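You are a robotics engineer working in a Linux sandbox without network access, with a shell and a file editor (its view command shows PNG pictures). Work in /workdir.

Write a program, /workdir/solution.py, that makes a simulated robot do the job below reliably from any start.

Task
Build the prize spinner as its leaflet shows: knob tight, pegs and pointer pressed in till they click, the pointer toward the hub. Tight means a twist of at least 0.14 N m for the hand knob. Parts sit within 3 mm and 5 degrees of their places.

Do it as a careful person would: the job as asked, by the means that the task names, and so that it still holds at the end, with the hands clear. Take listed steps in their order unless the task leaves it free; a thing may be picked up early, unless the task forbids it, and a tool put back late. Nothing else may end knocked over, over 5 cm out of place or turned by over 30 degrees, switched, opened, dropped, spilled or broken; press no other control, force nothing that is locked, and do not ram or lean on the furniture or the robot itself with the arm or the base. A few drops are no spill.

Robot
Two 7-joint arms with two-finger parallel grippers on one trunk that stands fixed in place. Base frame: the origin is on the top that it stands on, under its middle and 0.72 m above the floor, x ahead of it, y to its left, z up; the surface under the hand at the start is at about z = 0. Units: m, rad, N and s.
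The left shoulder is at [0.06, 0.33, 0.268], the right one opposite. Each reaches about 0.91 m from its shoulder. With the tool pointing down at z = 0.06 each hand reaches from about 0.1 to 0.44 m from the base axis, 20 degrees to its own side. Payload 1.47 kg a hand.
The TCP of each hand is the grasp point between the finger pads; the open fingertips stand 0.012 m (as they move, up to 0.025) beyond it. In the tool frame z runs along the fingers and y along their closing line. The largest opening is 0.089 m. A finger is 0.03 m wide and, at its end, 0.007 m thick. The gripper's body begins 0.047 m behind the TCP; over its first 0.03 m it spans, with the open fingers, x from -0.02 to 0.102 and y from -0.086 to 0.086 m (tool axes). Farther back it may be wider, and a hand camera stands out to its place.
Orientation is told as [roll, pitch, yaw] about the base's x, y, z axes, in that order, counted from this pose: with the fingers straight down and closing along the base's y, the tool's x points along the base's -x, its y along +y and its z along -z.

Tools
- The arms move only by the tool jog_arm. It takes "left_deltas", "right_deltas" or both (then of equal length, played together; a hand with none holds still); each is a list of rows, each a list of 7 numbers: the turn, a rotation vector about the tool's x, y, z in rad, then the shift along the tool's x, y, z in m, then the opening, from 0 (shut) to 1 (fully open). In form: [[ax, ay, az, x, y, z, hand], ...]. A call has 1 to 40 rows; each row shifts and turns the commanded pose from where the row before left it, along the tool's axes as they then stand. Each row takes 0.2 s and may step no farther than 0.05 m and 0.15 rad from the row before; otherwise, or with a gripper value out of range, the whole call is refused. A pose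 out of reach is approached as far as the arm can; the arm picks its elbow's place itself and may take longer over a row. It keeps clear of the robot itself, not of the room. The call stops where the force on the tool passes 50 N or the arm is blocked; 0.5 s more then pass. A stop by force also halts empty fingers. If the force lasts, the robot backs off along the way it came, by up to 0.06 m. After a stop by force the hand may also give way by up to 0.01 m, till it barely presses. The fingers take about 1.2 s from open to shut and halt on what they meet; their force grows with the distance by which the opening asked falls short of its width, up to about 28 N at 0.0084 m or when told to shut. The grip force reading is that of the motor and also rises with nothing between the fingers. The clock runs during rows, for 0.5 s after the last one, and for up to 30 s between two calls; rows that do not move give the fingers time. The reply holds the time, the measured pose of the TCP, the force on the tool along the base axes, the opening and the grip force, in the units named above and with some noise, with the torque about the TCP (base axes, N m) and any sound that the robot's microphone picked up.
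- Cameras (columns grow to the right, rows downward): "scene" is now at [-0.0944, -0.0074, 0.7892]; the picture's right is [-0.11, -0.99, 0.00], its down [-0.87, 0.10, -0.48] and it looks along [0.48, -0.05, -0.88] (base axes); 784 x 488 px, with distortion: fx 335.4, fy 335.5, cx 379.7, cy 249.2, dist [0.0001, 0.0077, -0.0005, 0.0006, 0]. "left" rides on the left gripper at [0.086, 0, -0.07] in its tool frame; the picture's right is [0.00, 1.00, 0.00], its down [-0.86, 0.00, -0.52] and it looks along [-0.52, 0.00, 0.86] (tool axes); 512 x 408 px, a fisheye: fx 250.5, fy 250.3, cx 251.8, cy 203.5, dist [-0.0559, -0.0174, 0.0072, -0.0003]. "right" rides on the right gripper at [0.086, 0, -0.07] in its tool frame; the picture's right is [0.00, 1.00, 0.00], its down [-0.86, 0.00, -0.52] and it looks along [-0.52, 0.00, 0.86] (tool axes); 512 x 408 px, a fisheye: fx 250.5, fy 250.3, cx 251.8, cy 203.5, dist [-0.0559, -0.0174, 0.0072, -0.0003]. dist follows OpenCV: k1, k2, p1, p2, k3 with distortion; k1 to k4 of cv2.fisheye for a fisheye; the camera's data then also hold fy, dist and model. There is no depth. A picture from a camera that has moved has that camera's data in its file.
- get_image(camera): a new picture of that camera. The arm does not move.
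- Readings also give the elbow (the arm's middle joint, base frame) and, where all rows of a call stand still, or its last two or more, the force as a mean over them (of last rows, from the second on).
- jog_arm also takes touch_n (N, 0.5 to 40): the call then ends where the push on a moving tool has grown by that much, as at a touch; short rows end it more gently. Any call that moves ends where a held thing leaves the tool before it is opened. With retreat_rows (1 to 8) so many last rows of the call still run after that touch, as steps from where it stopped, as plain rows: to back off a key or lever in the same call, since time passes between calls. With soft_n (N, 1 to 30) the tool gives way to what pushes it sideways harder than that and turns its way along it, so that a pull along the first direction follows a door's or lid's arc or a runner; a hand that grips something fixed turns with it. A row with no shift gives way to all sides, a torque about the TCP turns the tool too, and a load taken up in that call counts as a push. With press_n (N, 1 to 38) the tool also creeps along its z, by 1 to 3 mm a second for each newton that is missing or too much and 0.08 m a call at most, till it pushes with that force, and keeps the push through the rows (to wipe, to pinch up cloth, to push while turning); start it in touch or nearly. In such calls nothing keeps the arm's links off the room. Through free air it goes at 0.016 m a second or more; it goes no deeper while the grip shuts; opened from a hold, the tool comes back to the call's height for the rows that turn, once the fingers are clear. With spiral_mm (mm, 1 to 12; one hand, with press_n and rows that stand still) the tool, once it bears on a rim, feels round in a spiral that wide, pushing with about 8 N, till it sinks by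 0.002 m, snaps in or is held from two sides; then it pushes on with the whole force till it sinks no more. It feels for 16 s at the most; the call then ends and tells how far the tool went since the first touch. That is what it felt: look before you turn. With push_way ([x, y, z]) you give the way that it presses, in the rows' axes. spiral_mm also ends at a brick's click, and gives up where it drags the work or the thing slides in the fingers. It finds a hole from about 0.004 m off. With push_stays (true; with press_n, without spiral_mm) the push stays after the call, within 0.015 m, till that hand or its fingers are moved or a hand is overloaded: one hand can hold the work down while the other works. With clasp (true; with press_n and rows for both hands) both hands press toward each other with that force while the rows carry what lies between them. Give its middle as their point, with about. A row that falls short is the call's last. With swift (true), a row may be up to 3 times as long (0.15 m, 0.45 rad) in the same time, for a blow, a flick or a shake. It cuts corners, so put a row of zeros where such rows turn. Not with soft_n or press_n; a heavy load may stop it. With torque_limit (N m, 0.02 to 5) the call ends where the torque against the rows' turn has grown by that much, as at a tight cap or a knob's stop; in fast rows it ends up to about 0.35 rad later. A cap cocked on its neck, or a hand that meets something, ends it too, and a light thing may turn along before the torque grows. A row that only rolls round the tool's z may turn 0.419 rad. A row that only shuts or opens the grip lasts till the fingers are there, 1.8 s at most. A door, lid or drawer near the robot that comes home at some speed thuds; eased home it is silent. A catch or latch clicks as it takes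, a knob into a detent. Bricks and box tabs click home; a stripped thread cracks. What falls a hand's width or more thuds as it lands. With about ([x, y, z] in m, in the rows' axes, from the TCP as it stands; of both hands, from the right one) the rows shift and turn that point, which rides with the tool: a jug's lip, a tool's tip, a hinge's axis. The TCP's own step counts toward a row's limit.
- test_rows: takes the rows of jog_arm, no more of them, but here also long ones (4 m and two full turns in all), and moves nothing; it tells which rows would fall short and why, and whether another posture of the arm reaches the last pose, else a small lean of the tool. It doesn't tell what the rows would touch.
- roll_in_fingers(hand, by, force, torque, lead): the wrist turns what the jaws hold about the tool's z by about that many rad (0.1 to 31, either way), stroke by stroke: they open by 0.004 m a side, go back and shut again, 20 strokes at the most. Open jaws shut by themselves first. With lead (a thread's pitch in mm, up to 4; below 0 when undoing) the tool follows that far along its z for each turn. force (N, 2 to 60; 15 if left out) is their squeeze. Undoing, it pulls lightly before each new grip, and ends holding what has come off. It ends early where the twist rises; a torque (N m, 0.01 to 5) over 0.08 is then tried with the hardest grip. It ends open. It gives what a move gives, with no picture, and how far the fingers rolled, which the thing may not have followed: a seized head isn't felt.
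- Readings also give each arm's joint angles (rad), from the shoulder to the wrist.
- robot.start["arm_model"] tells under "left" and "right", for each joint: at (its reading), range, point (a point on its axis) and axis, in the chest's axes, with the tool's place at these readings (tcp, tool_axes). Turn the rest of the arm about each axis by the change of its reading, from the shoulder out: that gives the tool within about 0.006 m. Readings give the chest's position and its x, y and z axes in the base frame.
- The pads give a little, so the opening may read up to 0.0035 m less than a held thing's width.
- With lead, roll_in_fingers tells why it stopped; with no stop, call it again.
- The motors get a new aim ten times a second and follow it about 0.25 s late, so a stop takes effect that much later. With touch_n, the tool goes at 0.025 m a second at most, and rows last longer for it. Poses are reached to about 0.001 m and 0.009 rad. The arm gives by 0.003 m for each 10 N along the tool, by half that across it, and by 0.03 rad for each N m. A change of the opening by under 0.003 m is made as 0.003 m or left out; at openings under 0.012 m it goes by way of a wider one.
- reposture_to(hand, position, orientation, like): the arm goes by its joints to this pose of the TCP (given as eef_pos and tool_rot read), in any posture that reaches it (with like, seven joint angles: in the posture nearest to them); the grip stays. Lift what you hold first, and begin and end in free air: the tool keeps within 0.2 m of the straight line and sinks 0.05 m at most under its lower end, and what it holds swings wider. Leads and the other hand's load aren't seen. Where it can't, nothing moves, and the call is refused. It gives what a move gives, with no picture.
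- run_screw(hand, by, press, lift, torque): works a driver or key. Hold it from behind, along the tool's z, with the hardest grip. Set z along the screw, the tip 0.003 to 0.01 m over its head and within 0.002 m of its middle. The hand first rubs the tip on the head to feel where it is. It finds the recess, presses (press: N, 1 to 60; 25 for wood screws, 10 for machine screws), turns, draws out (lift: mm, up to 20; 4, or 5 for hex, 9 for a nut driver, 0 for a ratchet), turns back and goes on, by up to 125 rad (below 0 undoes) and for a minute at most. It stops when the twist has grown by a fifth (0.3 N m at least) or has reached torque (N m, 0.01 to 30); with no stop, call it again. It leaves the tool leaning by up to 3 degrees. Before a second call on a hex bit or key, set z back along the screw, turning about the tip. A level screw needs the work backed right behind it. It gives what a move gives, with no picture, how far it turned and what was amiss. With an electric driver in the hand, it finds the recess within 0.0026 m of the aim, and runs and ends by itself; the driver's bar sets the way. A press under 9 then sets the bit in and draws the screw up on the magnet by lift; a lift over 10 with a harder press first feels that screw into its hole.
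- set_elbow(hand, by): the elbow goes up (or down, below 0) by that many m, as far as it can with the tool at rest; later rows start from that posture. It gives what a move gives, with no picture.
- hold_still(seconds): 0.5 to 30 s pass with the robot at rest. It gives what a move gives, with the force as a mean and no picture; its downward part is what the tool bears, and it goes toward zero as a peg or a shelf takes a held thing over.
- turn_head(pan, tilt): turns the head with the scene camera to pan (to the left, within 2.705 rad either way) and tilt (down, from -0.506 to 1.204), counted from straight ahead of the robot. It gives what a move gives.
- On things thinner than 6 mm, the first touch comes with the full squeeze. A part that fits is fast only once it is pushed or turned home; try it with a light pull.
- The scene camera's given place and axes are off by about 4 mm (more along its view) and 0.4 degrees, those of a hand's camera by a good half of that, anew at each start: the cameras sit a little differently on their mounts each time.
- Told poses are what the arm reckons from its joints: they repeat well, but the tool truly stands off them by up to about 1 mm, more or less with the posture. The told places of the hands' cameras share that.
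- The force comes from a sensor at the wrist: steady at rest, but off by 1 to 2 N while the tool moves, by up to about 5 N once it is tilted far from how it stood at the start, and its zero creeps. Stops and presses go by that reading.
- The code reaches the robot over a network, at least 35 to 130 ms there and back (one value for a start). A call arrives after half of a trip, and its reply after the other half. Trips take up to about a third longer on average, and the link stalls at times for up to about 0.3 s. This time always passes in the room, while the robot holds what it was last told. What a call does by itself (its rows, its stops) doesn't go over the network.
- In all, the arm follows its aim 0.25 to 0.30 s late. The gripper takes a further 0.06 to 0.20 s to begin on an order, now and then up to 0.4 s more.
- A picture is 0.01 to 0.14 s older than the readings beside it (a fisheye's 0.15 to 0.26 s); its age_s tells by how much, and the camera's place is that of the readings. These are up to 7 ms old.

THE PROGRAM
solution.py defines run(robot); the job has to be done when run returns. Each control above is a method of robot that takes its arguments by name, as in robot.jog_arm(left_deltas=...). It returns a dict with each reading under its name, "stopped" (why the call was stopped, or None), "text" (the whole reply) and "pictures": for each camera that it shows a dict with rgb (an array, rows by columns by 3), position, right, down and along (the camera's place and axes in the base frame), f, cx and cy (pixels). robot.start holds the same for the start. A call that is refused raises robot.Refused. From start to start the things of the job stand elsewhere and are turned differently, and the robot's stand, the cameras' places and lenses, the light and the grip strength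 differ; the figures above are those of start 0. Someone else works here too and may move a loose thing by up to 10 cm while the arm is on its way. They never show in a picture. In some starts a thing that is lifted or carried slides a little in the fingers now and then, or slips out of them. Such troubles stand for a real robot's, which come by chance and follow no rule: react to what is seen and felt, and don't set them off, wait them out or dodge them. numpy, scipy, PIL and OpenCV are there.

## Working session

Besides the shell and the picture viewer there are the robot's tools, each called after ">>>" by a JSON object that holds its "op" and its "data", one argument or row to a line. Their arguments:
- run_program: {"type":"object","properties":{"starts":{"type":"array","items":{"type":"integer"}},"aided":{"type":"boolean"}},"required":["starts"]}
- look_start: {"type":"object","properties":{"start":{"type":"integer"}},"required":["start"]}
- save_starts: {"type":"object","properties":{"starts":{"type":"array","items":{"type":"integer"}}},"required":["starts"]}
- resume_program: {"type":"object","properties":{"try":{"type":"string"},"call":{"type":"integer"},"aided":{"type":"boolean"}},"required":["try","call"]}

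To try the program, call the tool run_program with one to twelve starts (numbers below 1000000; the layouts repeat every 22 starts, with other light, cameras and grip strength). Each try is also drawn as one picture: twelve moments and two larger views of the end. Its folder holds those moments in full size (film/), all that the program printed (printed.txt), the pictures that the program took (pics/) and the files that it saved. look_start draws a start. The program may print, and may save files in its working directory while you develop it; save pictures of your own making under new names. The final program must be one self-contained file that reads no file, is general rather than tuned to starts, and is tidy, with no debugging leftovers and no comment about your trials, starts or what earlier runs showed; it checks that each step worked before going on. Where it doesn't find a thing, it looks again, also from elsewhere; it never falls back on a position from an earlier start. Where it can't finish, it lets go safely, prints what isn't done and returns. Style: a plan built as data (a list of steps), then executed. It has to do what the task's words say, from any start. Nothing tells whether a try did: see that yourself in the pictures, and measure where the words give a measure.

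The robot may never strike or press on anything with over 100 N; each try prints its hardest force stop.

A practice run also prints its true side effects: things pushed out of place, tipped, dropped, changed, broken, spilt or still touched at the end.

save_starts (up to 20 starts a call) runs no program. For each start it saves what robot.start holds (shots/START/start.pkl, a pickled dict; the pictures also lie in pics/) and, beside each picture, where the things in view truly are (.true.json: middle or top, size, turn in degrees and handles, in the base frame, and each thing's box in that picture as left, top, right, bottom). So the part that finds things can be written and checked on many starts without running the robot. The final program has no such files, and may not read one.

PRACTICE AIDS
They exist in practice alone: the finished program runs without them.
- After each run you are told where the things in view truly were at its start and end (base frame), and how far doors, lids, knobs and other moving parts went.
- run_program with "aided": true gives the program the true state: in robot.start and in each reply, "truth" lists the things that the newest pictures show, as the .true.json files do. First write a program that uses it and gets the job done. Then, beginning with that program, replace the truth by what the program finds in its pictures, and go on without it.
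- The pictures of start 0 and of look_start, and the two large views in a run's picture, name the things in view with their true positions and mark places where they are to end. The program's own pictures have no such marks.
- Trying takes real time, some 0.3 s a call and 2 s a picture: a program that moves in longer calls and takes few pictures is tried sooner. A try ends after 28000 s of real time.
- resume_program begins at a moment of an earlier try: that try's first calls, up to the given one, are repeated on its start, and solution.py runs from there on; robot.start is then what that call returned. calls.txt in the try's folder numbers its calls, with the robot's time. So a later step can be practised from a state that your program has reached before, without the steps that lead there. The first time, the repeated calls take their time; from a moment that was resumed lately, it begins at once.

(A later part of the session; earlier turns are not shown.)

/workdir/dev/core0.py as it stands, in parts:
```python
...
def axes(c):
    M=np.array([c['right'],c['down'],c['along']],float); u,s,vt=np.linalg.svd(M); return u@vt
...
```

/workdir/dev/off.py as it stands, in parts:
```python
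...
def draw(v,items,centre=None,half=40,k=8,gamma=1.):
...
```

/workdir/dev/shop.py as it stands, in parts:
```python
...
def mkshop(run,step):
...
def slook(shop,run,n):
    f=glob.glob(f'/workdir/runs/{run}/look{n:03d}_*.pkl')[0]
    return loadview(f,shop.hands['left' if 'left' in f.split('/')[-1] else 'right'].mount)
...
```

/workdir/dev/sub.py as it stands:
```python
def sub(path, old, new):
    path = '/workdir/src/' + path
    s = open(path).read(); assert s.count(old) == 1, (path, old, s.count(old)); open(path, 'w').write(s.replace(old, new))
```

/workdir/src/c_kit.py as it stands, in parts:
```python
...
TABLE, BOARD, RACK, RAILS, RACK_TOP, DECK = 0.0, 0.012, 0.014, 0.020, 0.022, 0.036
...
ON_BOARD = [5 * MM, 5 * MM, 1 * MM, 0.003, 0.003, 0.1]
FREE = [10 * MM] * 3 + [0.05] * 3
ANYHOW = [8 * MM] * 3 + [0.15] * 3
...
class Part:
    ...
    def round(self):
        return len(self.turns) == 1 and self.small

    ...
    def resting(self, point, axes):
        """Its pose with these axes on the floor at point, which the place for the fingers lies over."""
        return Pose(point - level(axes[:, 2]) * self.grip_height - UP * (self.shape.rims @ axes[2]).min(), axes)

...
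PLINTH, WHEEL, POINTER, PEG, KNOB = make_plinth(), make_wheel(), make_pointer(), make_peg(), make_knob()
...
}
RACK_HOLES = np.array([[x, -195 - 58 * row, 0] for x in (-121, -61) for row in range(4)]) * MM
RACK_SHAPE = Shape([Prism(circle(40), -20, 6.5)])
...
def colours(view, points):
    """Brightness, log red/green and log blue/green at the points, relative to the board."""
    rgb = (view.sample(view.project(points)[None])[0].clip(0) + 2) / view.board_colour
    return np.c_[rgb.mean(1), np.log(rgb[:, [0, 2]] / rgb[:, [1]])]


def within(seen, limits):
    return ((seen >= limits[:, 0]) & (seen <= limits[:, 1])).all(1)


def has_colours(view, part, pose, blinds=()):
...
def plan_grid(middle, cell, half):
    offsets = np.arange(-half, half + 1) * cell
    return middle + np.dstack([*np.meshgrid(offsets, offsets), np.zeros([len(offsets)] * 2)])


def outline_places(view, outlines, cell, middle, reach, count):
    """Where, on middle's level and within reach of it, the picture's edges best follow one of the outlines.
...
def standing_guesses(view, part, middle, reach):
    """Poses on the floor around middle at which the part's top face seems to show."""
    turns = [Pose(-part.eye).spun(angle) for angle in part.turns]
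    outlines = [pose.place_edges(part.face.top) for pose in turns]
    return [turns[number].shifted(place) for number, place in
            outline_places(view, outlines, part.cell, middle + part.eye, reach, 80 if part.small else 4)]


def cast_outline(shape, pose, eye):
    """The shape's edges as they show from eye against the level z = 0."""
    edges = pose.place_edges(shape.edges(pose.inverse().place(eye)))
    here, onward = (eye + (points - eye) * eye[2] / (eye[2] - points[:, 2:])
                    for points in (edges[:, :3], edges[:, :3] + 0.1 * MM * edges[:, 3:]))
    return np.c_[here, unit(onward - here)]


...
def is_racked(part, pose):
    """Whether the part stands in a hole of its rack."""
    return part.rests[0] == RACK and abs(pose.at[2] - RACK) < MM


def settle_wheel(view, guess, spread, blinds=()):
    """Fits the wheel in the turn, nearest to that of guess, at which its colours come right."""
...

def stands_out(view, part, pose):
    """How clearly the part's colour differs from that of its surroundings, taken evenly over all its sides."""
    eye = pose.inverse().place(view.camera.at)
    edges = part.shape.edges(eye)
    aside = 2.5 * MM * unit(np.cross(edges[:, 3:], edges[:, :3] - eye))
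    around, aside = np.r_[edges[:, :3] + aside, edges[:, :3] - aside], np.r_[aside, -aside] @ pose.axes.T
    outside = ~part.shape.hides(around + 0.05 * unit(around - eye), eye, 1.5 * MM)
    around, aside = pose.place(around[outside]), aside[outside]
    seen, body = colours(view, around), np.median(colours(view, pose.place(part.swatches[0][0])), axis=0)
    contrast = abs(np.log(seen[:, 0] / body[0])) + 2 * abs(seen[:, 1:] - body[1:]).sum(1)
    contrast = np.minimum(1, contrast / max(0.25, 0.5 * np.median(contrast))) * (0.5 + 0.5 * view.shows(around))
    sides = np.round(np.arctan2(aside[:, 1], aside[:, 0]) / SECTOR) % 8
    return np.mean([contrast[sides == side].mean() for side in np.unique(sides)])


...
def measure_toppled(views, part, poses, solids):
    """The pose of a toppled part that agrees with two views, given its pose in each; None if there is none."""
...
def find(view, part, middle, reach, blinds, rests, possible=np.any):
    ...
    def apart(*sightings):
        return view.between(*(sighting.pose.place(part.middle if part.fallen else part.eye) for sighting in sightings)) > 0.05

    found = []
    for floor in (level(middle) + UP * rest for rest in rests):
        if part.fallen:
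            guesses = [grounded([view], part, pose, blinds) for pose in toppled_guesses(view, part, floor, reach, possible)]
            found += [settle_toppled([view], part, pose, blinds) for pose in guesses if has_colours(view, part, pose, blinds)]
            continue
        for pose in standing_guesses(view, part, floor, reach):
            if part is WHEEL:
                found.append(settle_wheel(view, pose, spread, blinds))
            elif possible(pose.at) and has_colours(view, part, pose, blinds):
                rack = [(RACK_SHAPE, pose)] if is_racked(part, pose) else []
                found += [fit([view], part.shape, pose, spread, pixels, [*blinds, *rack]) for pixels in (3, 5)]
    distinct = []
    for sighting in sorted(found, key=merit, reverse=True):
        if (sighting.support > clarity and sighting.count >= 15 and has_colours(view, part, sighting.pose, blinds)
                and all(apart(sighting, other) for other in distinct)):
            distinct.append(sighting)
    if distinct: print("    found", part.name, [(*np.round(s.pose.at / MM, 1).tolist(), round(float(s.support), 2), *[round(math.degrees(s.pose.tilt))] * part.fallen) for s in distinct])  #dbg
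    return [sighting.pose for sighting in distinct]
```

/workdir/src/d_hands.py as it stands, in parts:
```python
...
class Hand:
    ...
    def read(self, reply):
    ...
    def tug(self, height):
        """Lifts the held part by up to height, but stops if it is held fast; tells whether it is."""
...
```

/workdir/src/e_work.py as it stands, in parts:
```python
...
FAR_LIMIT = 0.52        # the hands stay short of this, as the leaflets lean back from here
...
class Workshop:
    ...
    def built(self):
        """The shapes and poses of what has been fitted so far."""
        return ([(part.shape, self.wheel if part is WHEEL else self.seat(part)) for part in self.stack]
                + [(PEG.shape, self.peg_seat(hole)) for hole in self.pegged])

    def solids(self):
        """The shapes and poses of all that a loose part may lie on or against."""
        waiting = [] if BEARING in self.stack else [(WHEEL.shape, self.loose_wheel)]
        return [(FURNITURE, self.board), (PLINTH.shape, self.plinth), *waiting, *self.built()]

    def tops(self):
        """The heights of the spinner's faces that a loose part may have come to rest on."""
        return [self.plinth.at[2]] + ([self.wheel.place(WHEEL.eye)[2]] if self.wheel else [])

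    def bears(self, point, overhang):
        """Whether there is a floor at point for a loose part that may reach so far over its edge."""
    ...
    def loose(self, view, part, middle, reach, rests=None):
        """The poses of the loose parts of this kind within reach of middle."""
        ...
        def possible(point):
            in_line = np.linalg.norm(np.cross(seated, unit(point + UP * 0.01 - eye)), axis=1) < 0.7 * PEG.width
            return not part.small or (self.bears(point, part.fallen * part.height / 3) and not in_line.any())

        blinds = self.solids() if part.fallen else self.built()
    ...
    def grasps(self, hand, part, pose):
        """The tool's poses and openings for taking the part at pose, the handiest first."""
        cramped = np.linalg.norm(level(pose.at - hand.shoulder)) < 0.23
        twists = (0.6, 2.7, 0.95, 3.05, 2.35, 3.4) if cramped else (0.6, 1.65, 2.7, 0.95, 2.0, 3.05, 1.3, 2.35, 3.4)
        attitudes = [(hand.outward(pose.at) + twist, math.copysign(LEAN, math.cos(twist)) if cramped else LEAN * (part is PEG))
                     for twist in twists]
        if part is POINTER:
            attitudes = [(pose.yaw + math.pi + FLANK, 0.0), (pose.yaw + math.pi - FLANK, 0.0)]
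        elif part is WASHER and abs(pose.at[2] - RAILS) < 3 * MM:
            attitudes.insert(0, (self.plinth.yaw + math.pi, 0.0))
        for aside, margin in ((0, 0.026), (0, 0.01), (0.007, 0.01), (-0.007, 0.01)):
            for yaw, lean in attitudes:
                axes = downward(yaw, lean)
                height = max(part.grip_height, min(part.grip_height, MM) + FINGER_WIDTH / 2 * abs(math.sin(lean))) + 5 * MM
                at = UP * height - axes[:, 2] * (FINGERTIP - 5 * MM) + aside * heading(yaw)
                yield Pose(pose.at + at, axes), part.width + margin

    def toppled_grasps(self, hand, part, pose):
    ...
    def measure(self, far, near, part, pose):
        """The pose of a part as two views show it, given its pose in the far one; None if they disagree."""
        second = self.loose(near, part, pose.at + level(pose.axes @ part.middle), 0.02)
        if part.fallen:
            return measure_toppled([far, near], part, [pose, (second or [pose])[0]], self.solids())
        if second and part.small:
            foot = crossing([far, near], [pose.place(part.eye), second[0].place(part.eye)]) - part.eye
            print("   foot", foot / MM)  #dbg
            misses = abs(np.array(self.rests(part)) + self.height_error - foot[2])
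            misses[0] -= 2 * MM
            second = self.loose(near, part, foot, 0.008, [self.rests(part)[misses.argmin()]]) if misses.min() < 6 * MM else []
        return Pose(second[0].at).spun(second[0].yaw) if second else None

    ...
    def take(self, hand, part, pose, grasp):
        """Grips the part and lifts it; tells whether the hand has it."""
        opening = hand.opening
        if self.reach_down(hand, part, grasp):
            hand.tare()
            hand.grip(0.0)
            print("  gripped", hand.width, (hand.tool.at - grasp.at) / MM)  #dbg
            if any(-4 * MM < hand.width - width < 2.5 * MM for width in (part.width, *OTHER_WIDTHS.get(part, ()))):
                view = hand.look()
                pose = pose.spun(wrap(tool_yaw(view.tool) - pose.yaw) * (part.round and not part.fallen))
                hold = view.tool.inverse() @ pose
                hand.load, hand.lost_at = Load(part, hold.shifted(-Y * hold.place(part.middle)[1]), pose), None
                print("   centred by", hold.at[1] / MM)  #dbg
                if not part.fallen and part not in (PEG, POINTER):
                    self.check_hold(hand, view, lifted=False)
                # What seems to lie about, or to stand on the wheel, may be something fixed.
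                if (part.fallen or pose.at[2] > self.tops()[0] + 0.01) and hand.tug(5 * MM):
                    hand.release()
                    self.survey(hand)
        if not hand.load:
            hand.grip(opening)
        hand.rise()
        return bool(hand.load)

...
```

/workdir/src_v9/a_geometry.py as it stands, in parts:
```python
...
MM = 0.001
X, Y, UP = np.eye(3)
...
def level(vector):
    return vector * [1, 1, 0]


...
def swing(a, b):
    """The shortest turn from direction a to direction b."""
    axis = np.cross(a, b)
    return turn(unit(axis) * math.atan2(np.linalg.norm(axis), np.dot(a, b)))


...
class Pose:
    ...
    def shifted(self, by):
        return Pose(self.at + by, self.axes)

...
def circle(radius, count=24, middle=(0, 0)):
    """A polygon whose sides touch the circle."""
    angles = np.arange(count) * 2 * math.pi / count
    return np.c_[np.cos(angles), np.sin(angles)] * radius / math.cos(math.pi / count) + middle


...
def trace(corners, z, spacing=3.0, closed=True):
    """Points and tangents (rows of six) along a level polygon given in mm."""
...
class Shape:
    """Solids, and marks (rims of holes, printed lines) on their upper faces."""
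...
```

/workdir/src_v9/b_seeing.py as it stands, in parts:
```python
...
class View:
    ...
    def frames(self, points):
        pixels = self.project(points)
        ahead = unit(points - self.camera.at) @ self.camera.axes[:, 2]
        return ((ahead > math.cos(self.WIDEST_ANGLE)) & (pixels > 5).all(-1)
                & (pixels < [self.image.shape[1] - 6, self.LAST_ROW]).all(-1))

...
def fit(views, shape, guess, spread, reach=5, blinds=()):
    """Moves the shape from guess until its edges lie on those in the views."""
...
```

View /workdir/v/wd.png

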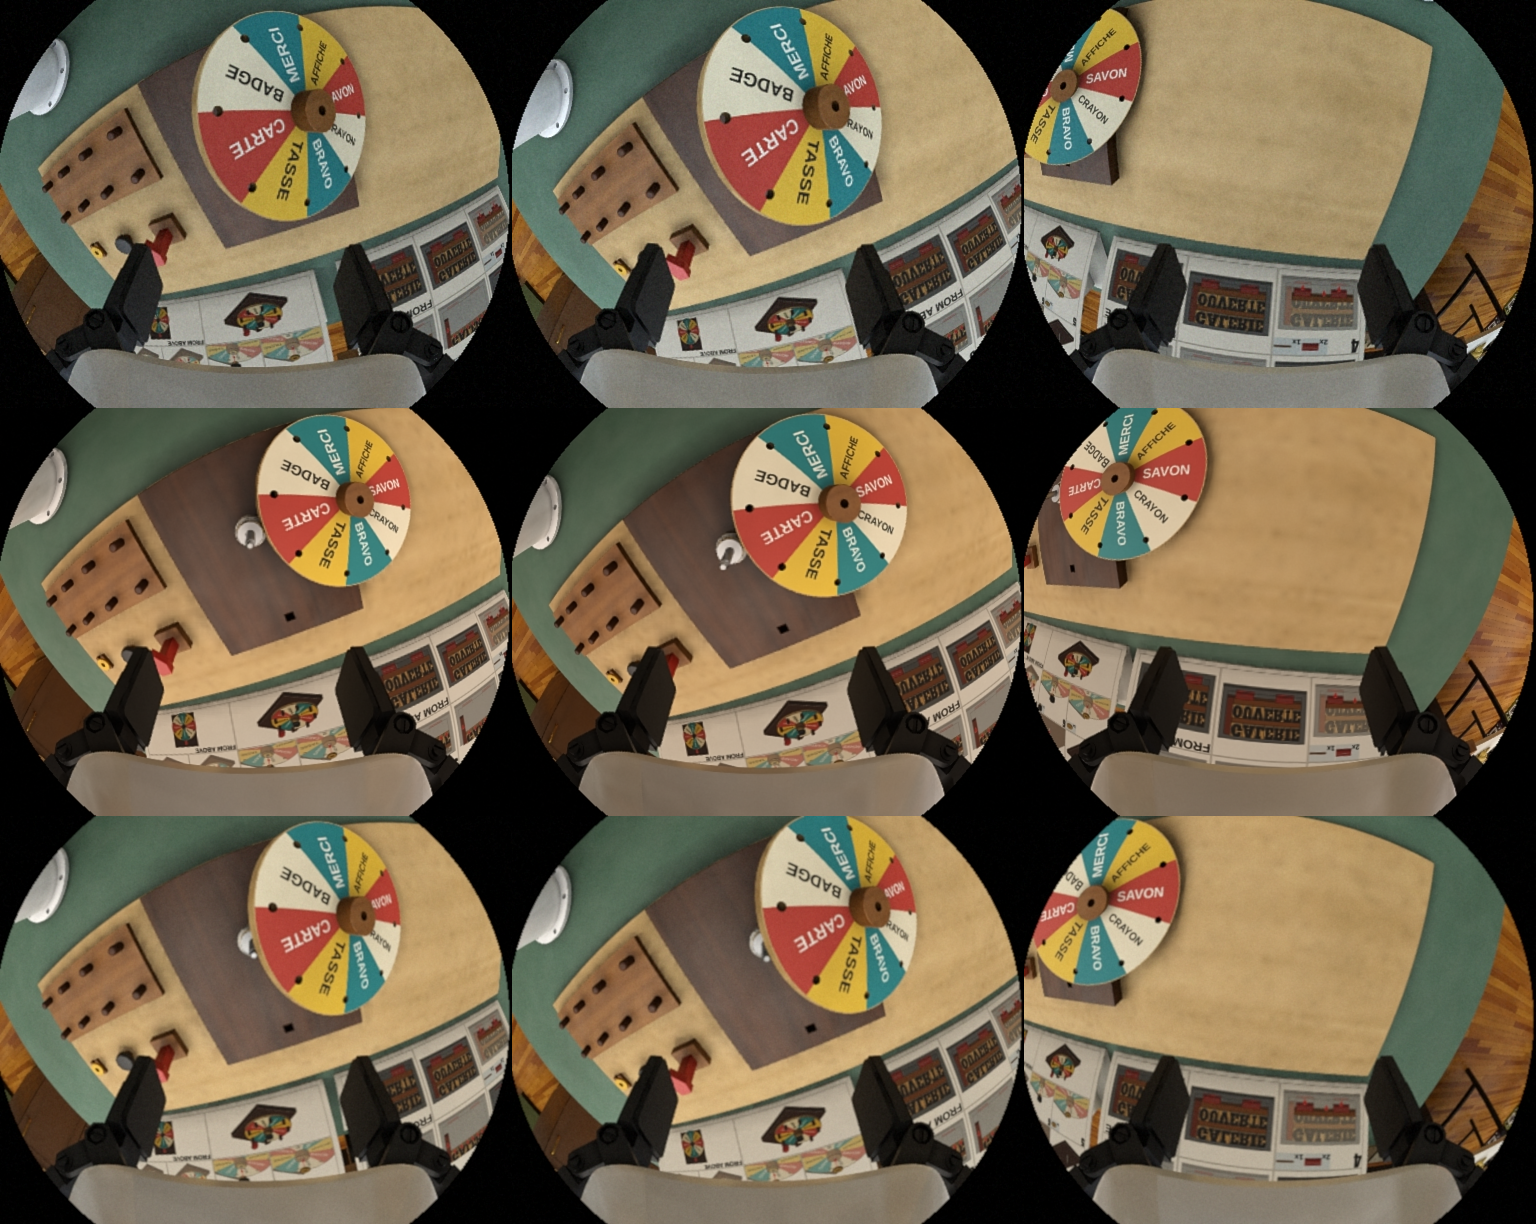

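```bash
cd /workdir; python3 - <<'E'
exec(open('/workdir/dev/sub.py').read())
sub('c_kit.py','''def stands_out(view, part, pose):''','''def leaning_guesses(view, middle, reach):
    """Poses around middle at which the wheel's rim seems to show, if it leans on something."""
    attitudes = WHEEL.attitudes(np.radians(np.arange(0, 360, 20)), np.radians([8, 14, 21, 28, 35]))
    poses = [WHEEL.resting(np.zeros(3), axes) for axes in attitudes]
    tiles = plan_grid(middle, 0.08, round(reach / 0.08)).reshape(-1, 3)
    for tile in tiles[view.frames(tiles)]:
        outlines = [cast_outline(WHEEL_OUTLINE, pose, view.camera.at - tile) for pose in poses]
        for number, place in outline_places(view, outlines, WHEEL.cell, tile, 0.04, 2):
            yield poses[number].shifted(place)


def sight_wheel(view, middle, reach, blinds):
    """Sightings of the wheel on the floor around middle: lying flat or, if that is unclear, leaning on something."""
    found = [settle_wheel(view, pose, ON_BOARD, blinds) for pose in standing_guesses(view, WHEEL, middle, reach)]
    if not any(sighting.support > 0.8 for sighting in found):
        rims = [fit([view], WHEEL_OUTLINE, pose, ANYHOW, 12, blinds) for pose in leaning_guesses(view, middle, reach)]
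        rims.sort(key=lambda rim: -rim.support * min(rim.count, 60))
        found += [settle_wheel(view, rim.pose, FREE, blinds) for rim in rims[:3]]
    return found


def stands_out(view, part, pose):''')
sub('c_kit.py','''RACK_HOLES = ''','''WHEEL_OUTLINE = Shape(WHEEL.shape.solids)
RACK_HOLES = ''')
sub('c_kit.py','''            continue
        for pose in standing_guesses(view, part, floor, reach):
            if part is WHEEL:
                found.append(settle_wheel(view, pose, spread, blinds))
            elif possible(pose.at) and has_colours(view, part, pose, blinds):
                rack = [(RACK_SHAPE, pose)] if is_racked(part, pose) else []
                found += [fit([view], part.shape, pose, spread, pixels, [*blinds, *rack]) for pixels in (3, 5)]
''','''        elif part is WHEEL:
            found += sight_wheel(view, floor, reach, blinds)
        else:
            for pose in standing_guesses(view, part, floor, reach):
                if possible(pose.at) and has_colours(view, part, pose, blinds):
                    rack = [(RACK_SHAPE, pose)] if is_racked(part, pose) else []
                    found += [fit([view], part.shape, pose, spread, pixels, [*blinds, *rack]) for pixels in (3, 5)]
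''')
sub('c_kit.py','''*[round(math.degrees(s.pose.tilt))] * part.fallen)''','''*[round(math.degrees(s.pose.tilt))] * (part.fallen or part is WHEEL))''')
E
cat > dev/t_lean.py <<'E'
exec(open('/workdir/dev/shop.py').read())
import sys,io,contextlib
from multiprocessing import Pool
def job(a):
    run,k=a; shop=mkshop(run,4); v=slook(shop,run,k); t=time.time()
    with contextlib.redirect_stdout(io.StringIO()) as f: r=shop.loose(v,WHEEL,v.camera.at,0.22)
    T=[x for x in v.truth if 'painted' in x['name']]
    dt=time.time()-t
    e=[(np.round((p.place(WHEEL.middle)-np.array(T[0]['centre']))/MM).tolist(), round(math.degrees(p.tilt))-T[0]['tilt']) for p in r] if T else r
    return run,k,'%.1fs'%dt,T and T[0]['tilt'],e,f.getvalue().strip()[12:]
jobs=[(f'067_start{s}',k) for s in (0,1,4,5,6,7,9,10,11) for k in range(23,31) if glob.glob(f'/workdir/runs/067_start{s}/look{k:03d}*')]
with Pool(8) as p:
    for r in p.map(job,jobs): print(*r)
E
nproc; OMP_NUM_THREADS=1 python3 dev/t_lean.py
```

```text
2
067_start0 23 53.3s 35 [] 
067_start0 24 53.3s 35 [] 
067_start0 25 53.5s 35 [([2.0, -3.0, -3.0], -2)] [(280.5, -39.3, 63.7, 1.0, 33)]
067_start0 26 53.4s 35 [([0.0, 0.0, -0.0], 0)] [(278.2, -36.6, 66.8, 0.96, 35)]
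067_start0 27 52.9s 35 [] 
067_start0 28 58.2s 35 [] 
067_start0 29 55.0s 35 [] 
067_start0 30 56.9s 35 [] 
067_start1 23 53.7s 8 [] 
067_start1 24 53.4s 8 [([-0.0, -0.0, -2.0], 0)] [(288.7, 92.2, 24.3, 0.96, 8)]
067_start1 25 51.9s 8 [([0.0, 0.0, -1.0], 0)] [(289.0, 92.5, 25.3, 0.97, 8)]
067_start1 26 53.6s 8 [([0.0, 0.0, -1.0], 0)] [(289.3, 92.5, 25.0, 0.96, 8)]
067_start1 27 58.6s 8 [] 
067_start1 28 55.3s 8 [([0.0, -0.0, 0.0], 0)] [(289.0, 92.0, 25.9, 0.96, 8)]
067_start1 29 56.9s 8 [([0.0, 0.0, -0.0], 0)] [(288.9, 92.6, 25.6, 0.97, 8)]
067_start1 30 53.0s 8 [([0.0, 2.0, -1.0], 0)] [(289.4, 93.9, 24.4, 0.98, 8)]
067_start4 23 51.7s 8 [] 
067_start4 24 54.5s 8 [([0.0, -0.0, -0.0], 0)] [(314.4, 76.9, 25.5, 0.99, 8)]
067_start4 25 55.1s 8 [([-0.0, 0.0, 0.0], 0)] [(313.9, 77.3, 25.8, 1.0, 8)]
067_start4 26 54.6s 8 [([0.0, -0.0, 0.0], 0)] [(314.3, 77.0, 26.3, 1.0, 8)]
067_start4 27 59.5s 8 [] 
067_start4 28 56.2s 8 [([0.0, -0.0, 0.0], 0)] [(314.3, 77.0, 26.1, 0.96, 8)]
067_start4 29 59.0s 8 [([0.0, 0.0, 0.0], 0)] [(314.3, 77.2, 26.1, 0.99, 8)]
067_start4 30 58.4s 8 [([0.0, 0.0, 0.0], 0)] [(314.5, 77.2, 26.2, 0.98, 8)]
067_start5 23 55.0s 13 [([0.0, -0.0, -0.0], 0)] [(277.5, 29.8, 32.8, 0.97, 13)]
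067_start5 24 51.4s 13 [] 
067_start5 25 54.0s 13 [([-0.0, -0.0, -1.0], 0)] [(277.0, 29.7, 32.4, 0.97, 13)]
067_start5 26 53.8s 13 [([0.0, -0.0, -0.0], 0)] [(277.6, 29.7, 32.6, 0.97, 13)]
067_start5 27 53.3s 13 [([1.0, -0.0, -0.0], 0)] [(277.8, 29.7, 32.6, 0.98, 13)]
067_start5 28 57.5s 13 [] 
067_start5 29 55.7s 13 [([0.0, -0.0, -0.0], -1)] [(277.3, 30.1, 33.0, 0.95, 12)]
067_start5 30 55.6s 13 [([0.0, -0.0, -0.0], 0)] [(277.2, 29.9, 32.7, 0.98, 13)]
067_start6 23 54.5s 10 [([0.0, 0.0, -1.0], 0)] [(292.2, 33.1, 29.1, 0.95, 10)]
067_start6 24 53.0s 10 [] 
067_start6 25 51.5s 10 [([0.0, -1.0, -2.0], 1)] [(292.0, 31.4, 28.0, 0.98, 11)]
067_start6 26 54.9s 10 [([-0.0, -0.0, -0.0], 0)] [(292.1, 32.6, 29.7, 0.93, 10)]
067_start6 27 55.7s 10 [([0.0, 0.0, -2.0], 0)] [(292.3, 33.0, 28.2, 0.95, 10)]
067_start6 28 54.9s 10 [] 
067_start6 29 54.0s 10 [([1.0, -1.0, 1.0], 1)] [(292.8, 31.9, 31.1, 0.91, 11)]
067_start6 30 56.4s 10 [([0.0, -0.0, -1.0], 0)] [(292.3, 32.3, 28.9, 0.97, 10)]
067_start7 23 1.8s 0 [([2.0, -0.0, -0.0], 0)] [(413.7, 276.8, 12.5, 0.98, 0)]
067_start7 24 1.9s 0 [([1.0, 0.0, -0.0], 0)] [(413.4, 277.2, 12.7, 0.98, 0)]
067_start7 25 1.8s 0 [([1.0, 0.0, 0.0], 0)] [(412.8, 277.3, 13.1, 0.98, 0)]
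067_start7 26 1.5s 0 [([0.0, -0.0, 1.0], 0)] [(413.2, 277.6, 13.2, 0.95, 0)]
067_start7 27 57.7s 0 [] 
067_start7 28 51.9s 10 [([0.0, -1.0, 1.0], 0)] [(280.3, 55.1, 29.6, 0.98, 10)]
067_start7 29 53.0s 10 [([0.0, -1.0, 1.0], 0)] [(280.4, 55.0, 29.7, 0.99, 10)]
067_start7 30 52.3s 10 [] 
067_start9 23 53.1s 27 [([-0.0, 1.0, -1.0], 0)] [(289.6, 5.7, 54.5, 0.96, 27)]
067_start9 24 54.2s 27 [] 
067_start9 25 55.7s 27 [([1.0, -1.0, -2.0], 0)] [(291.3, 4.2, 53.4, 0.96, 27)]
067_start9 26 53.4s 27 [] 
067_start9 27 55.2s 27 [([0.0, 1.0, -1.0], 0)] [(290.3, 5.8, 54.3, 0.92, 27)]
067_start9 28 56.6s 27 [] 
067_start9 29 58.4s 27 [] 
067_start9 30 42.8s 27 [([0.0, 0.0, -0.0], 0)] [(290.4, 5.1, 55.0, 0.94, 27)]
067_start10 23 35.2s 35 [] 
067_start10 24 55.5s 35 [] 
067_start10 25 38.9s 35 [([0.0, 2.0, 1.0], 4)] [(292.0, -42.2, 68.7, 0.88, 39)]
067_start10 26 36.0s 35 [([-0.0, 1.0, -0.0], 0)] [(291.4, -42.7, 66.9, 0.96, 35)]
067_start10 27 57.0s 35 [] 
067_start10 28 41.5s 35 [] 
067_start10 29 33.9s 35 [] 
067_start10 30 59.0s 35 [] 
067_start11 23 1.6s 0 [([1.0, 0.0, 0.0], 0)] [(388.5, 280.0, 12.9, 0.98, 0)]
067_start11 24 1.7s 0 [([0.0, 0.0, 0.0], 0)] [(389.3, 280.4, 12.9, 0.94, 0)]
067_start11 25 57.7s 1 [] 
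067_start11 26 34.8s 13 [([1.0, 1.0, -0.0], -1)] [(289.1, 27.1, 33.0, 0.98, 12)]
067_start11 27 33.6s 13 [([1.0, 1.0, 0.0], -1)] [(289.0, 26.7, 33.4, 0.98, 12)]
067_start11 28 54.1s 13 [] 
067_start11 29 36.6s 13 [([-0.0, -0.0, -1.0], 0)] [(288.0, 26.1, 32.2, 0.99, 13)]
067_start11 30 33.3s 13 [([0.0, 0.0, 0.0], -1)] [(288.4, 26.4, 33.2, 0.97, 12)]
```

```bash
cd /workdir; cat > dev/t_lean2.py <<'E'
exec(open('/workdir/dev/shop.py').read())
for run,k in (('067_start0',23),('067_start1',23),('067_start4',27),('067_start9',26)):
    shop=mkshop(run,4); v=slook(shop,run,k); T=np.array([x for x in v.truth if 'painted' in x['name']][0]['centre'])
    t=time.time(); gs=list(leaning_guesses(v,level(v.camera.at)+UP*BOARD,0.22)); t1=time.time()
    rims=[(fit([v],WHEEL_OUTLINE,p,ANYHOW,12,shop.built()),p) for p in gs]; t2=time.time()
    rims.sort(key=lambda r:-r[0].support*min(r[0].count,60))
    print(run,k,len(gs),'%.1f %.1f'%(t1-t,t2-t1), v.camera.at)
    for r,p in rims[:5]:
        s=settle_wheel(v,r.pose,FREE,shop.built())
        print('   guess',(p.place(WHEEL.middle)-T)/MM,round(np.degrees(p.tilt)),'rim',(r.pose.place(WHEEL.middle)-T)/MM,round(np.degrees(r.pose.tilt)),'%.2f'%r.support,r.count,'settled',(s.pose.place(WHEEL.middle)-T)/MM,'%.2f'%s.support)
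E
python3 dev/t_lean2.py
```

```text
067_start0 23 51 11.4 1.0 [ 0.23 -0.06  0.27]
   guess [ 191.93 -128.4    -0.67] 35 rim [ 197.42 -131.7   -15.96] 41 0.84 173 settled [ 197.42 -131.7   -15.96] 0.00
   guess [226.93 176.6   -0.67] 35 rim [223.26 194.53  -5.76] 37 0.78 142 settled [223.26 194.53  -5.76] 0.00
   guess [181.93 146.6   -0.67] 35 rim [156.88 126.29  22.19] 37 0.68 148 settled [156.88 126.29  22.19] 0.00
   guess [181.93 176.6   -0.67] 35 rim [155.59 149.25  22.76] 37 0.67 124 settled [155.59 149.25  22.76] 0.00
   guess [169.43  39.1   -0.67] 35 rim [177.9   39.81  -1.58] 38 0.66 161 settled [177.9   39.81  -1.58] 0.00
067_start1 23 49 11.0 1.0 [0.29 0.33 0.27]
   guess [249.43 197.89  38.33] 35 rim [252.05 191.66  34.66] 34 0.61 155 settled [252.05 191.66  34.66] 0.00
   guess [204.43 115.39  38.33] 35 rim [204.98 117.92  24.15] 41 0.53 152 settled [204.98 117.92  24.15] 0.00
   guess [214.43 102.89  38.33] 35 rim [195.5  110.91  60.18] 37 0.51 133 settled [195.5  110.91  60.18] 0.00
   guess [204.43 102.89  38.33] 35 rim [201.76 103.83  27.05] 41 0.51 147 settled [201.76 103.83  27.05] 0.00
   guess [199.43 197.89  38.33] 35 rim [218.41 197.27  24.45] 35 0.49 157 settled [218.41 197.27  24.45] 0.00
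067_start4 27 52 13.2 1.2 [0.37 0.34 0.27]
   guess [-155.26  529.8    38.33] 35 rim [-132.33  505.07   54.11] 39 0.74 145 settled [-132.33  505.07   54.11] 0.00
   guess [-140.26  522.3    38.33] 35 rim [-144.71  521.77   42.67] 39 0.61 144 settled [-144.71  521.77   42.67] 0.00
   guess [-122.71  529.54   38.33] 35 rim [-118.23  529.3    37.27] 33 0.54 120 settled [-118.23  529.3    37.27] 0.00
   guess [182.86 436.56  38.33] 35 rim [186.92 431.11  40.22] 41 0.53 85 settled [186.92 431.11  40.22] 0.00
   guess [179.91 529.32  38.33] 35 rim [185.94 521.11  47.27] 29 0.47 61 settled [185.94 521.11  47.27] 0.00
067_start9 26 55 12.3 1.2 [0.28 0.04 0.27]
   guess [ 268.72 -203.75   10.33] 35 rim [ 268.36 -208.13   12.04] 40 0.64 60 settled [ 268.36 -208.13   12.04] 0.00
   guess [206.4  253.27  10.33] 35 rim [200.77 250.9    8.31] 36 0.60 156 settled [200.77 250.9    8.31] 0.00
   guess [258.62  53.27  -8.57] 21 rim [262.84  49.16 -10.37] 23 0.57 148 settled [262.84  49.16 -10.37] 0.00
   guess [ 241.22 -143.75   10.33] 35 rim [ 232.8  -137.12   19.52] 41 0.55 137 settled [ 232.8  -137.12   19.52] 0.00
   guess [263.45 215.24   1.3 ] 28 rim [254.57 205.52   3.33] 31 0.54 146 settled [254.57 205.52   3.33] 0.00
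```

```bash
cd /workdir; cat > dev/t_lean2.py <<'E'
exec(open('/workdir/dev/shop.py').read())
ims=[]
for run,k in (('067_start0',23),('067_start9',26),('067_start10',23)):
    shop=mkshop(run,4); v=slook(shop,run,k); T=np.array([x for x in v.truth if 'painted' in x['name']][0]['centre'])
    attitudes = WHEEL.attitudes(np.radians(np.arange(0, 360, 20)), np.radians([8, 14, 21, 28, 35]))
    poses = [WHEEL.resting(np.zeros(3), axes) for axes in attitudes]
    tile=level(T)+UP*BOARD
    outlines = [cast_outline(WHEEL_OUTLINE, pose, v.camera.at - tile) for pose in poses]
    row=[]
    for number, place in outline_places(v, outlines, WHEEL.cell, tile, 0.04, 4):
        p=poses[number].shifted(place); r=fit([v],WHEEL_OUTLINE,p,ANYHOW,12,shop.built()); s=settle_wheel(v,r.pose,FREE,shop.built())
        print(run,'   guess',(p.place(WHEEL.middle)-T)/MM,round(np.degrees(p.tilt)),'rim',(r.pose.place(WHEEL.middle)-T)/MM,round(np.degrees(r.pose.tilt)),'%.2f'%r.support,r.count,'settled',(s.pose.place(WHEEL.middle)-T)/MM,'%.2f'%s.support)
        if not row: row=[draw(v,[(WHEEL_OUTLINE,r.pose)],T,125,2)]
    ims+=row
cv2.imwrite('v/wd.png',np.hstack(ims)[...,::-1])
E
python3 dev/t_lean2.py
```

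```text
067_start0    guess [-0.13  0.73 -0.67] 35 rim [ 0.58 -0.47 -0.03] 36 0.88 177 settled [ 0.5  -0.34 -0.02] 0.97
067_start0    guess [-25.44 -32.66 -19.57] 21 rim [-24.52 -31.95 -20.85] 16 0.38 149 settled [-24.52 -31.95 -20.85] 0.00
067_start0    guess [-35.61 -40.    -9.7 ] 28 rim [-29.95 -43.71 -10.99] 23 0.44 151 settled [-29.95 -43.71 -10.99] 0.00
067_start0    guess [ 39.95 -30.31 -30.13] 14 rim [ 35.66 -34.04 -30.01] 14 0.48 160 settled [ 35.66 -34.04 -30.01] 0.00
067_start9    guess [0.11 0.6  1.3 ] 28 rim [ 0.06  0.07 -0.83] 27 0.92 144 settled [ 0.1   0.17 -0.75] 0.97
067_start9    guess [-30.57 -35.21   1.3 ] 28 rim [-30.99 -32.23   4.08] 25 0.36 161 settled [-30.99 -32.23   4.08] 0.00
067_start9    guess [ 35.47 -37.5   -8.57] 21 rim [ 35.3  -35.1  -11.08] 21 0.34 177 settled [ 35.3  -35.1  -11.08] 0.00
067_start9    guess [-38.25 -15.    10.33] 35 rim [-38.37 -14.05   4.07] 30 0.43 160 settled [-38.37 -14.05   4.07] 0.00
067_start10    guess [ 0.13  0.73 -0.67] 35 rim [-0.56  0.92 -0.49] 35 0.86 178 settled [-0.4   1.07 -0.86] 0.97
067_start10    guess [-27.94 -32.66 -19.57] 21 rim [-27.26 -35.86 -23.19] 18 0.30 152 settled [-27.26 -35.86 -23.19] 0.00
067_start10    guess [  7.19 -40.53  -9.7 ] 28 rim [  5.95 -36.5  -11.62] 29 0.38 163 settled [  5.95 -36.5  -11.62] 0.00
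067_start10    guess [ -7.87 -40.65  -0.67] 35 rim [ -7.07 -40.63  -1.71] 37 0.39 172 settled [ -7.07 -40.63  -1.71] 0.00
```

View /workdir/v/wd.png

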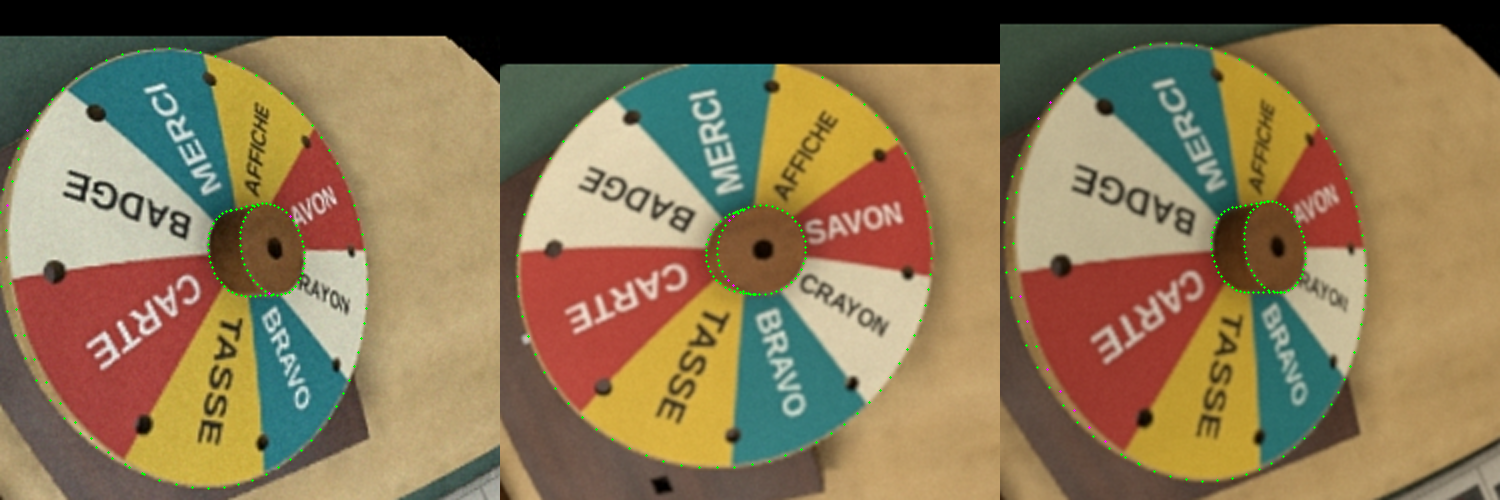

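```bash
cd /workdir; python3 - <<'E'
exec(open('/workdir/dev/sub.py').read())
sub('c_kit.py','''def leaning_guesses(view, middle, reach):
    """Poses around middle at which the wheel's rim seems to show, if it leans on something."""
    attitudes = WHEEL.attitudes(np.radians(np.arange(0, 360, 20)), np.radians([8, 14, 21, 28, 35]))
    poses = [WHEEL.resting(np.zeros(3), axes) for axes in attitudes]
    tiles = plan_grid(middle, 0.08, round(reach / 0.08)).reshape(-1, 3)
    for tile in tiles[view.frames(tiles)]:
        outlines = [cast_outline(WHEEL_OUTLINE, pose, view.camera.at - tile) for pose in poses]
        for number, place in outline_places(view, outlines, WHEEL.cell, tile, 0.04, 2):
            yield poses[number].shifted(place)


def sight_wheel(view, middle, reach, blinds):''','''def leaning_guesses(view, middle, reach, possible):
    """Poses around middle at which the wheel's rim seems to show if it leans on something, where its red does."""
    attitudes = WHEEL.attitudes(np.radians(np.arange(0, 360, 20)), np.radians([8, 14, 21, 28, 35]))
    poses = [WHEEL.resting(np.zeros(3), axes) for axes in attitudes]
    face = np.concatenate([trace(circle(radius, 40), 35, 100)[:, :3] for radius in (40, 60, 80)])
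    for tile in filter(possible, plan_grid(middle, 0.04, int(reach / 0.04)).reshape(-1, 3)):
        if np.mean(view.frames(tile + face) & within(colours(view, tile + face), WHEEL.swatches[1][1])) > 0.12:
            outlines = [cast_outline(WHEEL_OUTLINE, pose, view.camera.at - tile) for pose in poses]
            for number, place in outline_places(view, outlines, WHEEL.cell, tile, 0.03, 1):
                yield poses[number].shifted(place)


def sight_wheel(view, middle, reach, blinds, possible):''')
sub('c_kit.py','''        rims = [fit([view], WHEEL_OUTLINE, pose, ANYHOW, 12, blinds) for pose in leaning_guesses(view, middle, reach)]
        rims.sort(key=lambda rim: -rim.support * min(rim.count, 60))
        found += [settle_wheel(view, rim.pose, FREE, blinds) for rim in rims[:3]]
''','''        rims = [fit([view], WHEEL_OUTLINE, pose, ANYHOW, 12, blinds) for pose in leaning_guesses(view, middle, reach, possible)]
        found += [settle_wheel(view, rim.pose, FREE, blinds) for rim in rims if rim.support > 0.6]
''')
sub('c_kit.py','found += sight_wheel(view, floor, reach, blinds)','found += sight_wheel(view, floor, reach, blinds, possible)')
sub('e_work.py','''            return not part.small or (self.bears(point, part.fallen * part.height / 3) and not in_line.any())
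''','''            if not part.small:
                return point[0] < FAR_LIMIT
            return self.bears(point, part.fallen * part.height / 3) and not in_line.any()
''')
E
sed -i 's/Pool(8)/Pool(2)/' dev/t_lean.py; OMP_NUM_THREADS=1 python3 dev/t_lean.py
```

```text
067_start0 23 5.1s 35 [([0.0, -0.0, -0.0], 0)] [(278.5, -37.0, 67.1, 0.97, 35)]
067_start0 24 0.5s 35 [] 
067_start0 25 2.3s 35 [] 
067_start0 26 6.1s 35 [([0.0, 0.0, -0.0], 0)] [(278.2, -36.6, 66.8, 0.96, 35)]
067_start0 27 4.5s 35 [([1.0, -0.0, -1.0], 1)] [(278.6, -37.2, 66.4, 0.97, 36)]
067_start0 28 0.5s 35 [] 
067_start0 29 0.5s 35 [] 
067_start0 30 1.2s 35 [([1.0, -1.0, 0.0], 1)] [(279.2, -37.4, 67.4, 0.96, 36)]
067_start1 23 0.5s 8 [] 
067_start1 24 2.5s 8 [([-0.0, 0.0, -1.0], 0)] [(288.6, 92.2, 24.4, 0.96, 8)]
067_start1 25 2.7s 8 [([0.0, 0.0, -1.0], 0)] [(289.0, 92.5, 25.3, 0.97, 8)]
067_start1 26 1.6s 8 [([0.0, 0.0, -1.0], 0)] [(289.3, 92.5, 25.0, 0.96, 8)]
067_start1 27 0.5s 8 [] 
067_start1 28 1.2s 8 [([0.0, -0.0, -0.0], 0)] [(289.0, 92.0, 25.8, 0.96, 8)]
067_start1 29 2.4s 8 [([0.0, 0.0, -0.0], 0)] [(288.9, 92.6, 25.6, 0.97, 8)]
067_start1 30 2.3s 8 [([0.0, 2.0, -1.0], 0)] [(289.4, 93.9, 24.5, 0.98, 8)]
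067_start4 23 0.5s 8 [] 
067_start4 24 4.4s 8 [([0.0, -0.0, -0.0], 0)] [(314.4, 76.9, 25.5, 0.99, 8)]
067_start4 25 3.3s 8 [([-0.0, 0.0, 0.0], 0)] [(313.9, 77.3, 25.9, 1.0, 8)]
067_start4 26 2.7s 8 [([0.0, -0.0, 0.0], 0)] [(314.3, 77.0, 26.3, 1.0, 8)]
067_start4 27 0.5s 8 [] 
067_start4 28 0.9s 8 [([-1.0, -2.0, -9.0], -8)] [(313.4, 77.3, 17.2, 0.66, 0)]
067_start4 29 2.5s 8 [([0.0, 0.0, 0.0], 0)] [(314.3, 77.2, 26.1, 0.99, 8)]
067_start4 30 3.1s 8 [([0.0, 0.0, 0.0], 0)] [(314.5, 77.2, 26.2, 0.98, 8)]
067_start5 23 2.8s 13 [([0.0, -0.0, -0.0], 0)] [(277.5, 29.8, 32.8, 0.97, 13)]
067_start5 24 0.6s 13 [] 
067_start5 25 2.0s 13 [] 
067_start5 26 4.5s 13 [([0.0, -0.0, -0.0], 0)] [(277.6, 29.7, 32.6, 0.97, 13)]
067_start5 27 2.4s 13 [([1.0, -0.0, -0.0], 0)] [(277.8, 29.7, 32.6, 0.98, 13)]
067_start5 28 0.5s 13 [] 
067_start5 29 0.8s 13 [] 
067_start5 30 3.7s 13 [([0.0, -0.0, -0.0], 0)] [(277.2, 29.9, 32.7, 0.98, 13)]
067_start6 23 3.2s 10 [([0.0, 0.0, -1.0], 0)] [(292.2, 33.1, 29.1, 0.95, 10)]
067_start6 24 0.5s 10 [] 
067_start6 25 1.1s 10 [([0.0, -1.0, -2.0], 1)] [(292.0, 31.4, 28.0, 0.97, 11)]
067_start6 26 3.5s 10 [([-0.0, -0.0, -0.0], 0)] [(292.1, 32.6, 29.7, 0.93, 10)]
067_start6 27 4.1s 10 [([0.0, 0.0, -2.0], 0)] [(292.3, 33.0, 28.1, 0.96, 10)]
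067_start6 28 0.6s 10 [] 
067_start6 29 0.5s 10 [] 
067_start6 30 3.7s 10 [([0.0, -0.0, -1.0], 0)] [(292.3, 32.3, 28.8, 0.96, 10)]
067_start7 23 0.6s 0 [([2.0, -0.0, -0.0], 0)] [(413.7, 276.8, 12.5, 0.98, 0)]
067_start7 24 0.5s 0 [([1.0, 0.0, -0.0], 0)] [(413.4, 277.2, 12.7, 0.98, 0)]
067_start7 25 0.5s 0 [([1.0, 0.0, 0.0], 0)] [(412.8, 277.3, 13.1, 0.98, 0)]
067_start7 26 0.8s 0 [([0.0, -0.0, 1.0], 0)] [(413.2, 277.6, 13.2, 0.95, 0)]
067_start7 27 14.6s 0 [] 
067_start7 28 3.0s 10 [([0.0, -1.0, 1.0], 0)] [(280.3, 55.1, 29.6, 0.99, 10)]
067_start7 29 3.6s 10 [([0.0, -1.0, 1.0], 0)] [(280.4, 55.0, 29.7, 0.99, 10)]
067_start7 30 0.7s 10 [] 
067_start9 23 4.5s 27 [([-0.0, 1.0, -1.0], 0)] [(289.6, 5.7, 54.5, 0.96, 27)]
067_start9 24 0.6s 27 [] 
067_start9 25 1.4s 27 [] 
067_start9 26 6.2s 27 [([0.0, 0.0, -1.0], 0)] [(290.0, 5.2, 54.4, 0.97, 27)]
067_start9 27 3.4s 27 [([0.0, 1.0, -1.0], 0)] [(290.3, 5.8, 54.3, 0.92, 27)]
067_start9 28 0.5s 27 [] 
067_start9 29 0.5s 27 [] 
067_start9 30 4.4s 27 [([0.0, 0.0, -0.0], 0)] [(290.4, 5.1, 55.0, 0.94, 27)]
067_start10 23 6.0s 35 [([-0.0, 1.0, -1.0], 0)] [(291.5, -42.5, 66.2, 0.97, 35)]
067_start10 24 0.7s 35 [] 
067_start10 25 1.7s 35 [] 
067_start10 26 5.5s 35 [([-0.0, 1.0, -0.0], 0)] [(291.4, -42.7, 66.9, 0.96, 35)]
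067_start10 27 2.2s 35 [([-0.0, 1.0, -1.0], 0)] [(291.5, -43.1, 66.5, 0.95, 35)]
067_start10 28 0.5s 35 [] 
067_start10 29 0.4s 35 [] 
067_start10 30 1.6s 35 [([-0.0, 0.0, -0.0], 0)] [(292.0, -43.2, 67.1, 0.95, 35)]
067_start11 23 0.4s 0 [([1.0, 0.0, 0.0], 0)] [(388.5, 280.0, 12.9, 0.98, 0)]
067_start11 24 0.5s 0 [([0.0, 0.0, 0.0], 0)] [(389.3, 280.4, 12.9, 0.94, 0)]
067_start11 25 9.3s 1 [] 
067_start11 26 2.4s 13 [([1.0, 1.0, -0.0], -1)] [(289.1, 27.1, 33.0, 0.98, 12)]
067_start11 27 3.6s 13 [([1.0, 1.0, 0.0], -1)] [(289.0, 26.7, 33.5, 0.98, 12)]
067_start11 28 0.5s 13 [] 
067_start11 29 1.8s 13 [([-0.0, -0.0, -1.0], 0)] [(288.0, 26.1, 32.2, 0.99, 13)]
067_start11 30 4.0s 13 [([0.0, 0.0, 0.0], -1)] [(288.4, 26.4, 33.2, 0.97, 12)]
```

```bash
cd /workdir; python3 - <<'E'
exec(open('/workdir/dev/sub.py').read())
sub('e_work.py','''        second = self.loose(near, part, pose.at + level(pose.axes @ part.middle), 0.02)
        if part.fallen:
            return measure_toppled([far, near], part, [pose, (second or [pose])[0]], self.solids())
        if second and part.small:
''','''        if part is WHEEL:
            sighting = fit([far, near], part.shape, pose, FREE if pose.tilt > 0.03 else ON_BOARD, 5)
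            print("   wheel", sighting.pose.at / MM, np.degrees(sighting.pose.tilt), sighting.support)  #dbg
            return sighting.pose if sighting.support > 0.75 else None
        second = self.loose(near, part, pose.at + level(pose.axes @ part.middle), 0.02)
        if part.fallen:
            return measure_toppled([far, near], part, [pose, (second or [pose])[0]], self.solids())
        if second:
''')
sub('e_work.py','''                yield Pose(pose.at + at, axes), part.width + margin
''','''                yield Pose(pose.at, swing(UP, pose.axes[:, 2])) @ Pose(at, axes), part.width + margin
''')
sub('e_work.py','''                if (part.fallen or pose.at[2] > self.tops()[0] + 0.01) and hand.tug(5 * MM):''',
'''                if part.small and (part.fallen or pose.at[2] > self.tops()[0] + 0.01) and hand.tug(5 * MM):''')
E
sed -i 's/^ATT = 2/ATT = 4/' dev/e_wdrop.py; sh dev/build.sh - 5 dev/e_wdrop.py
```

```text
2023 solution.py
```

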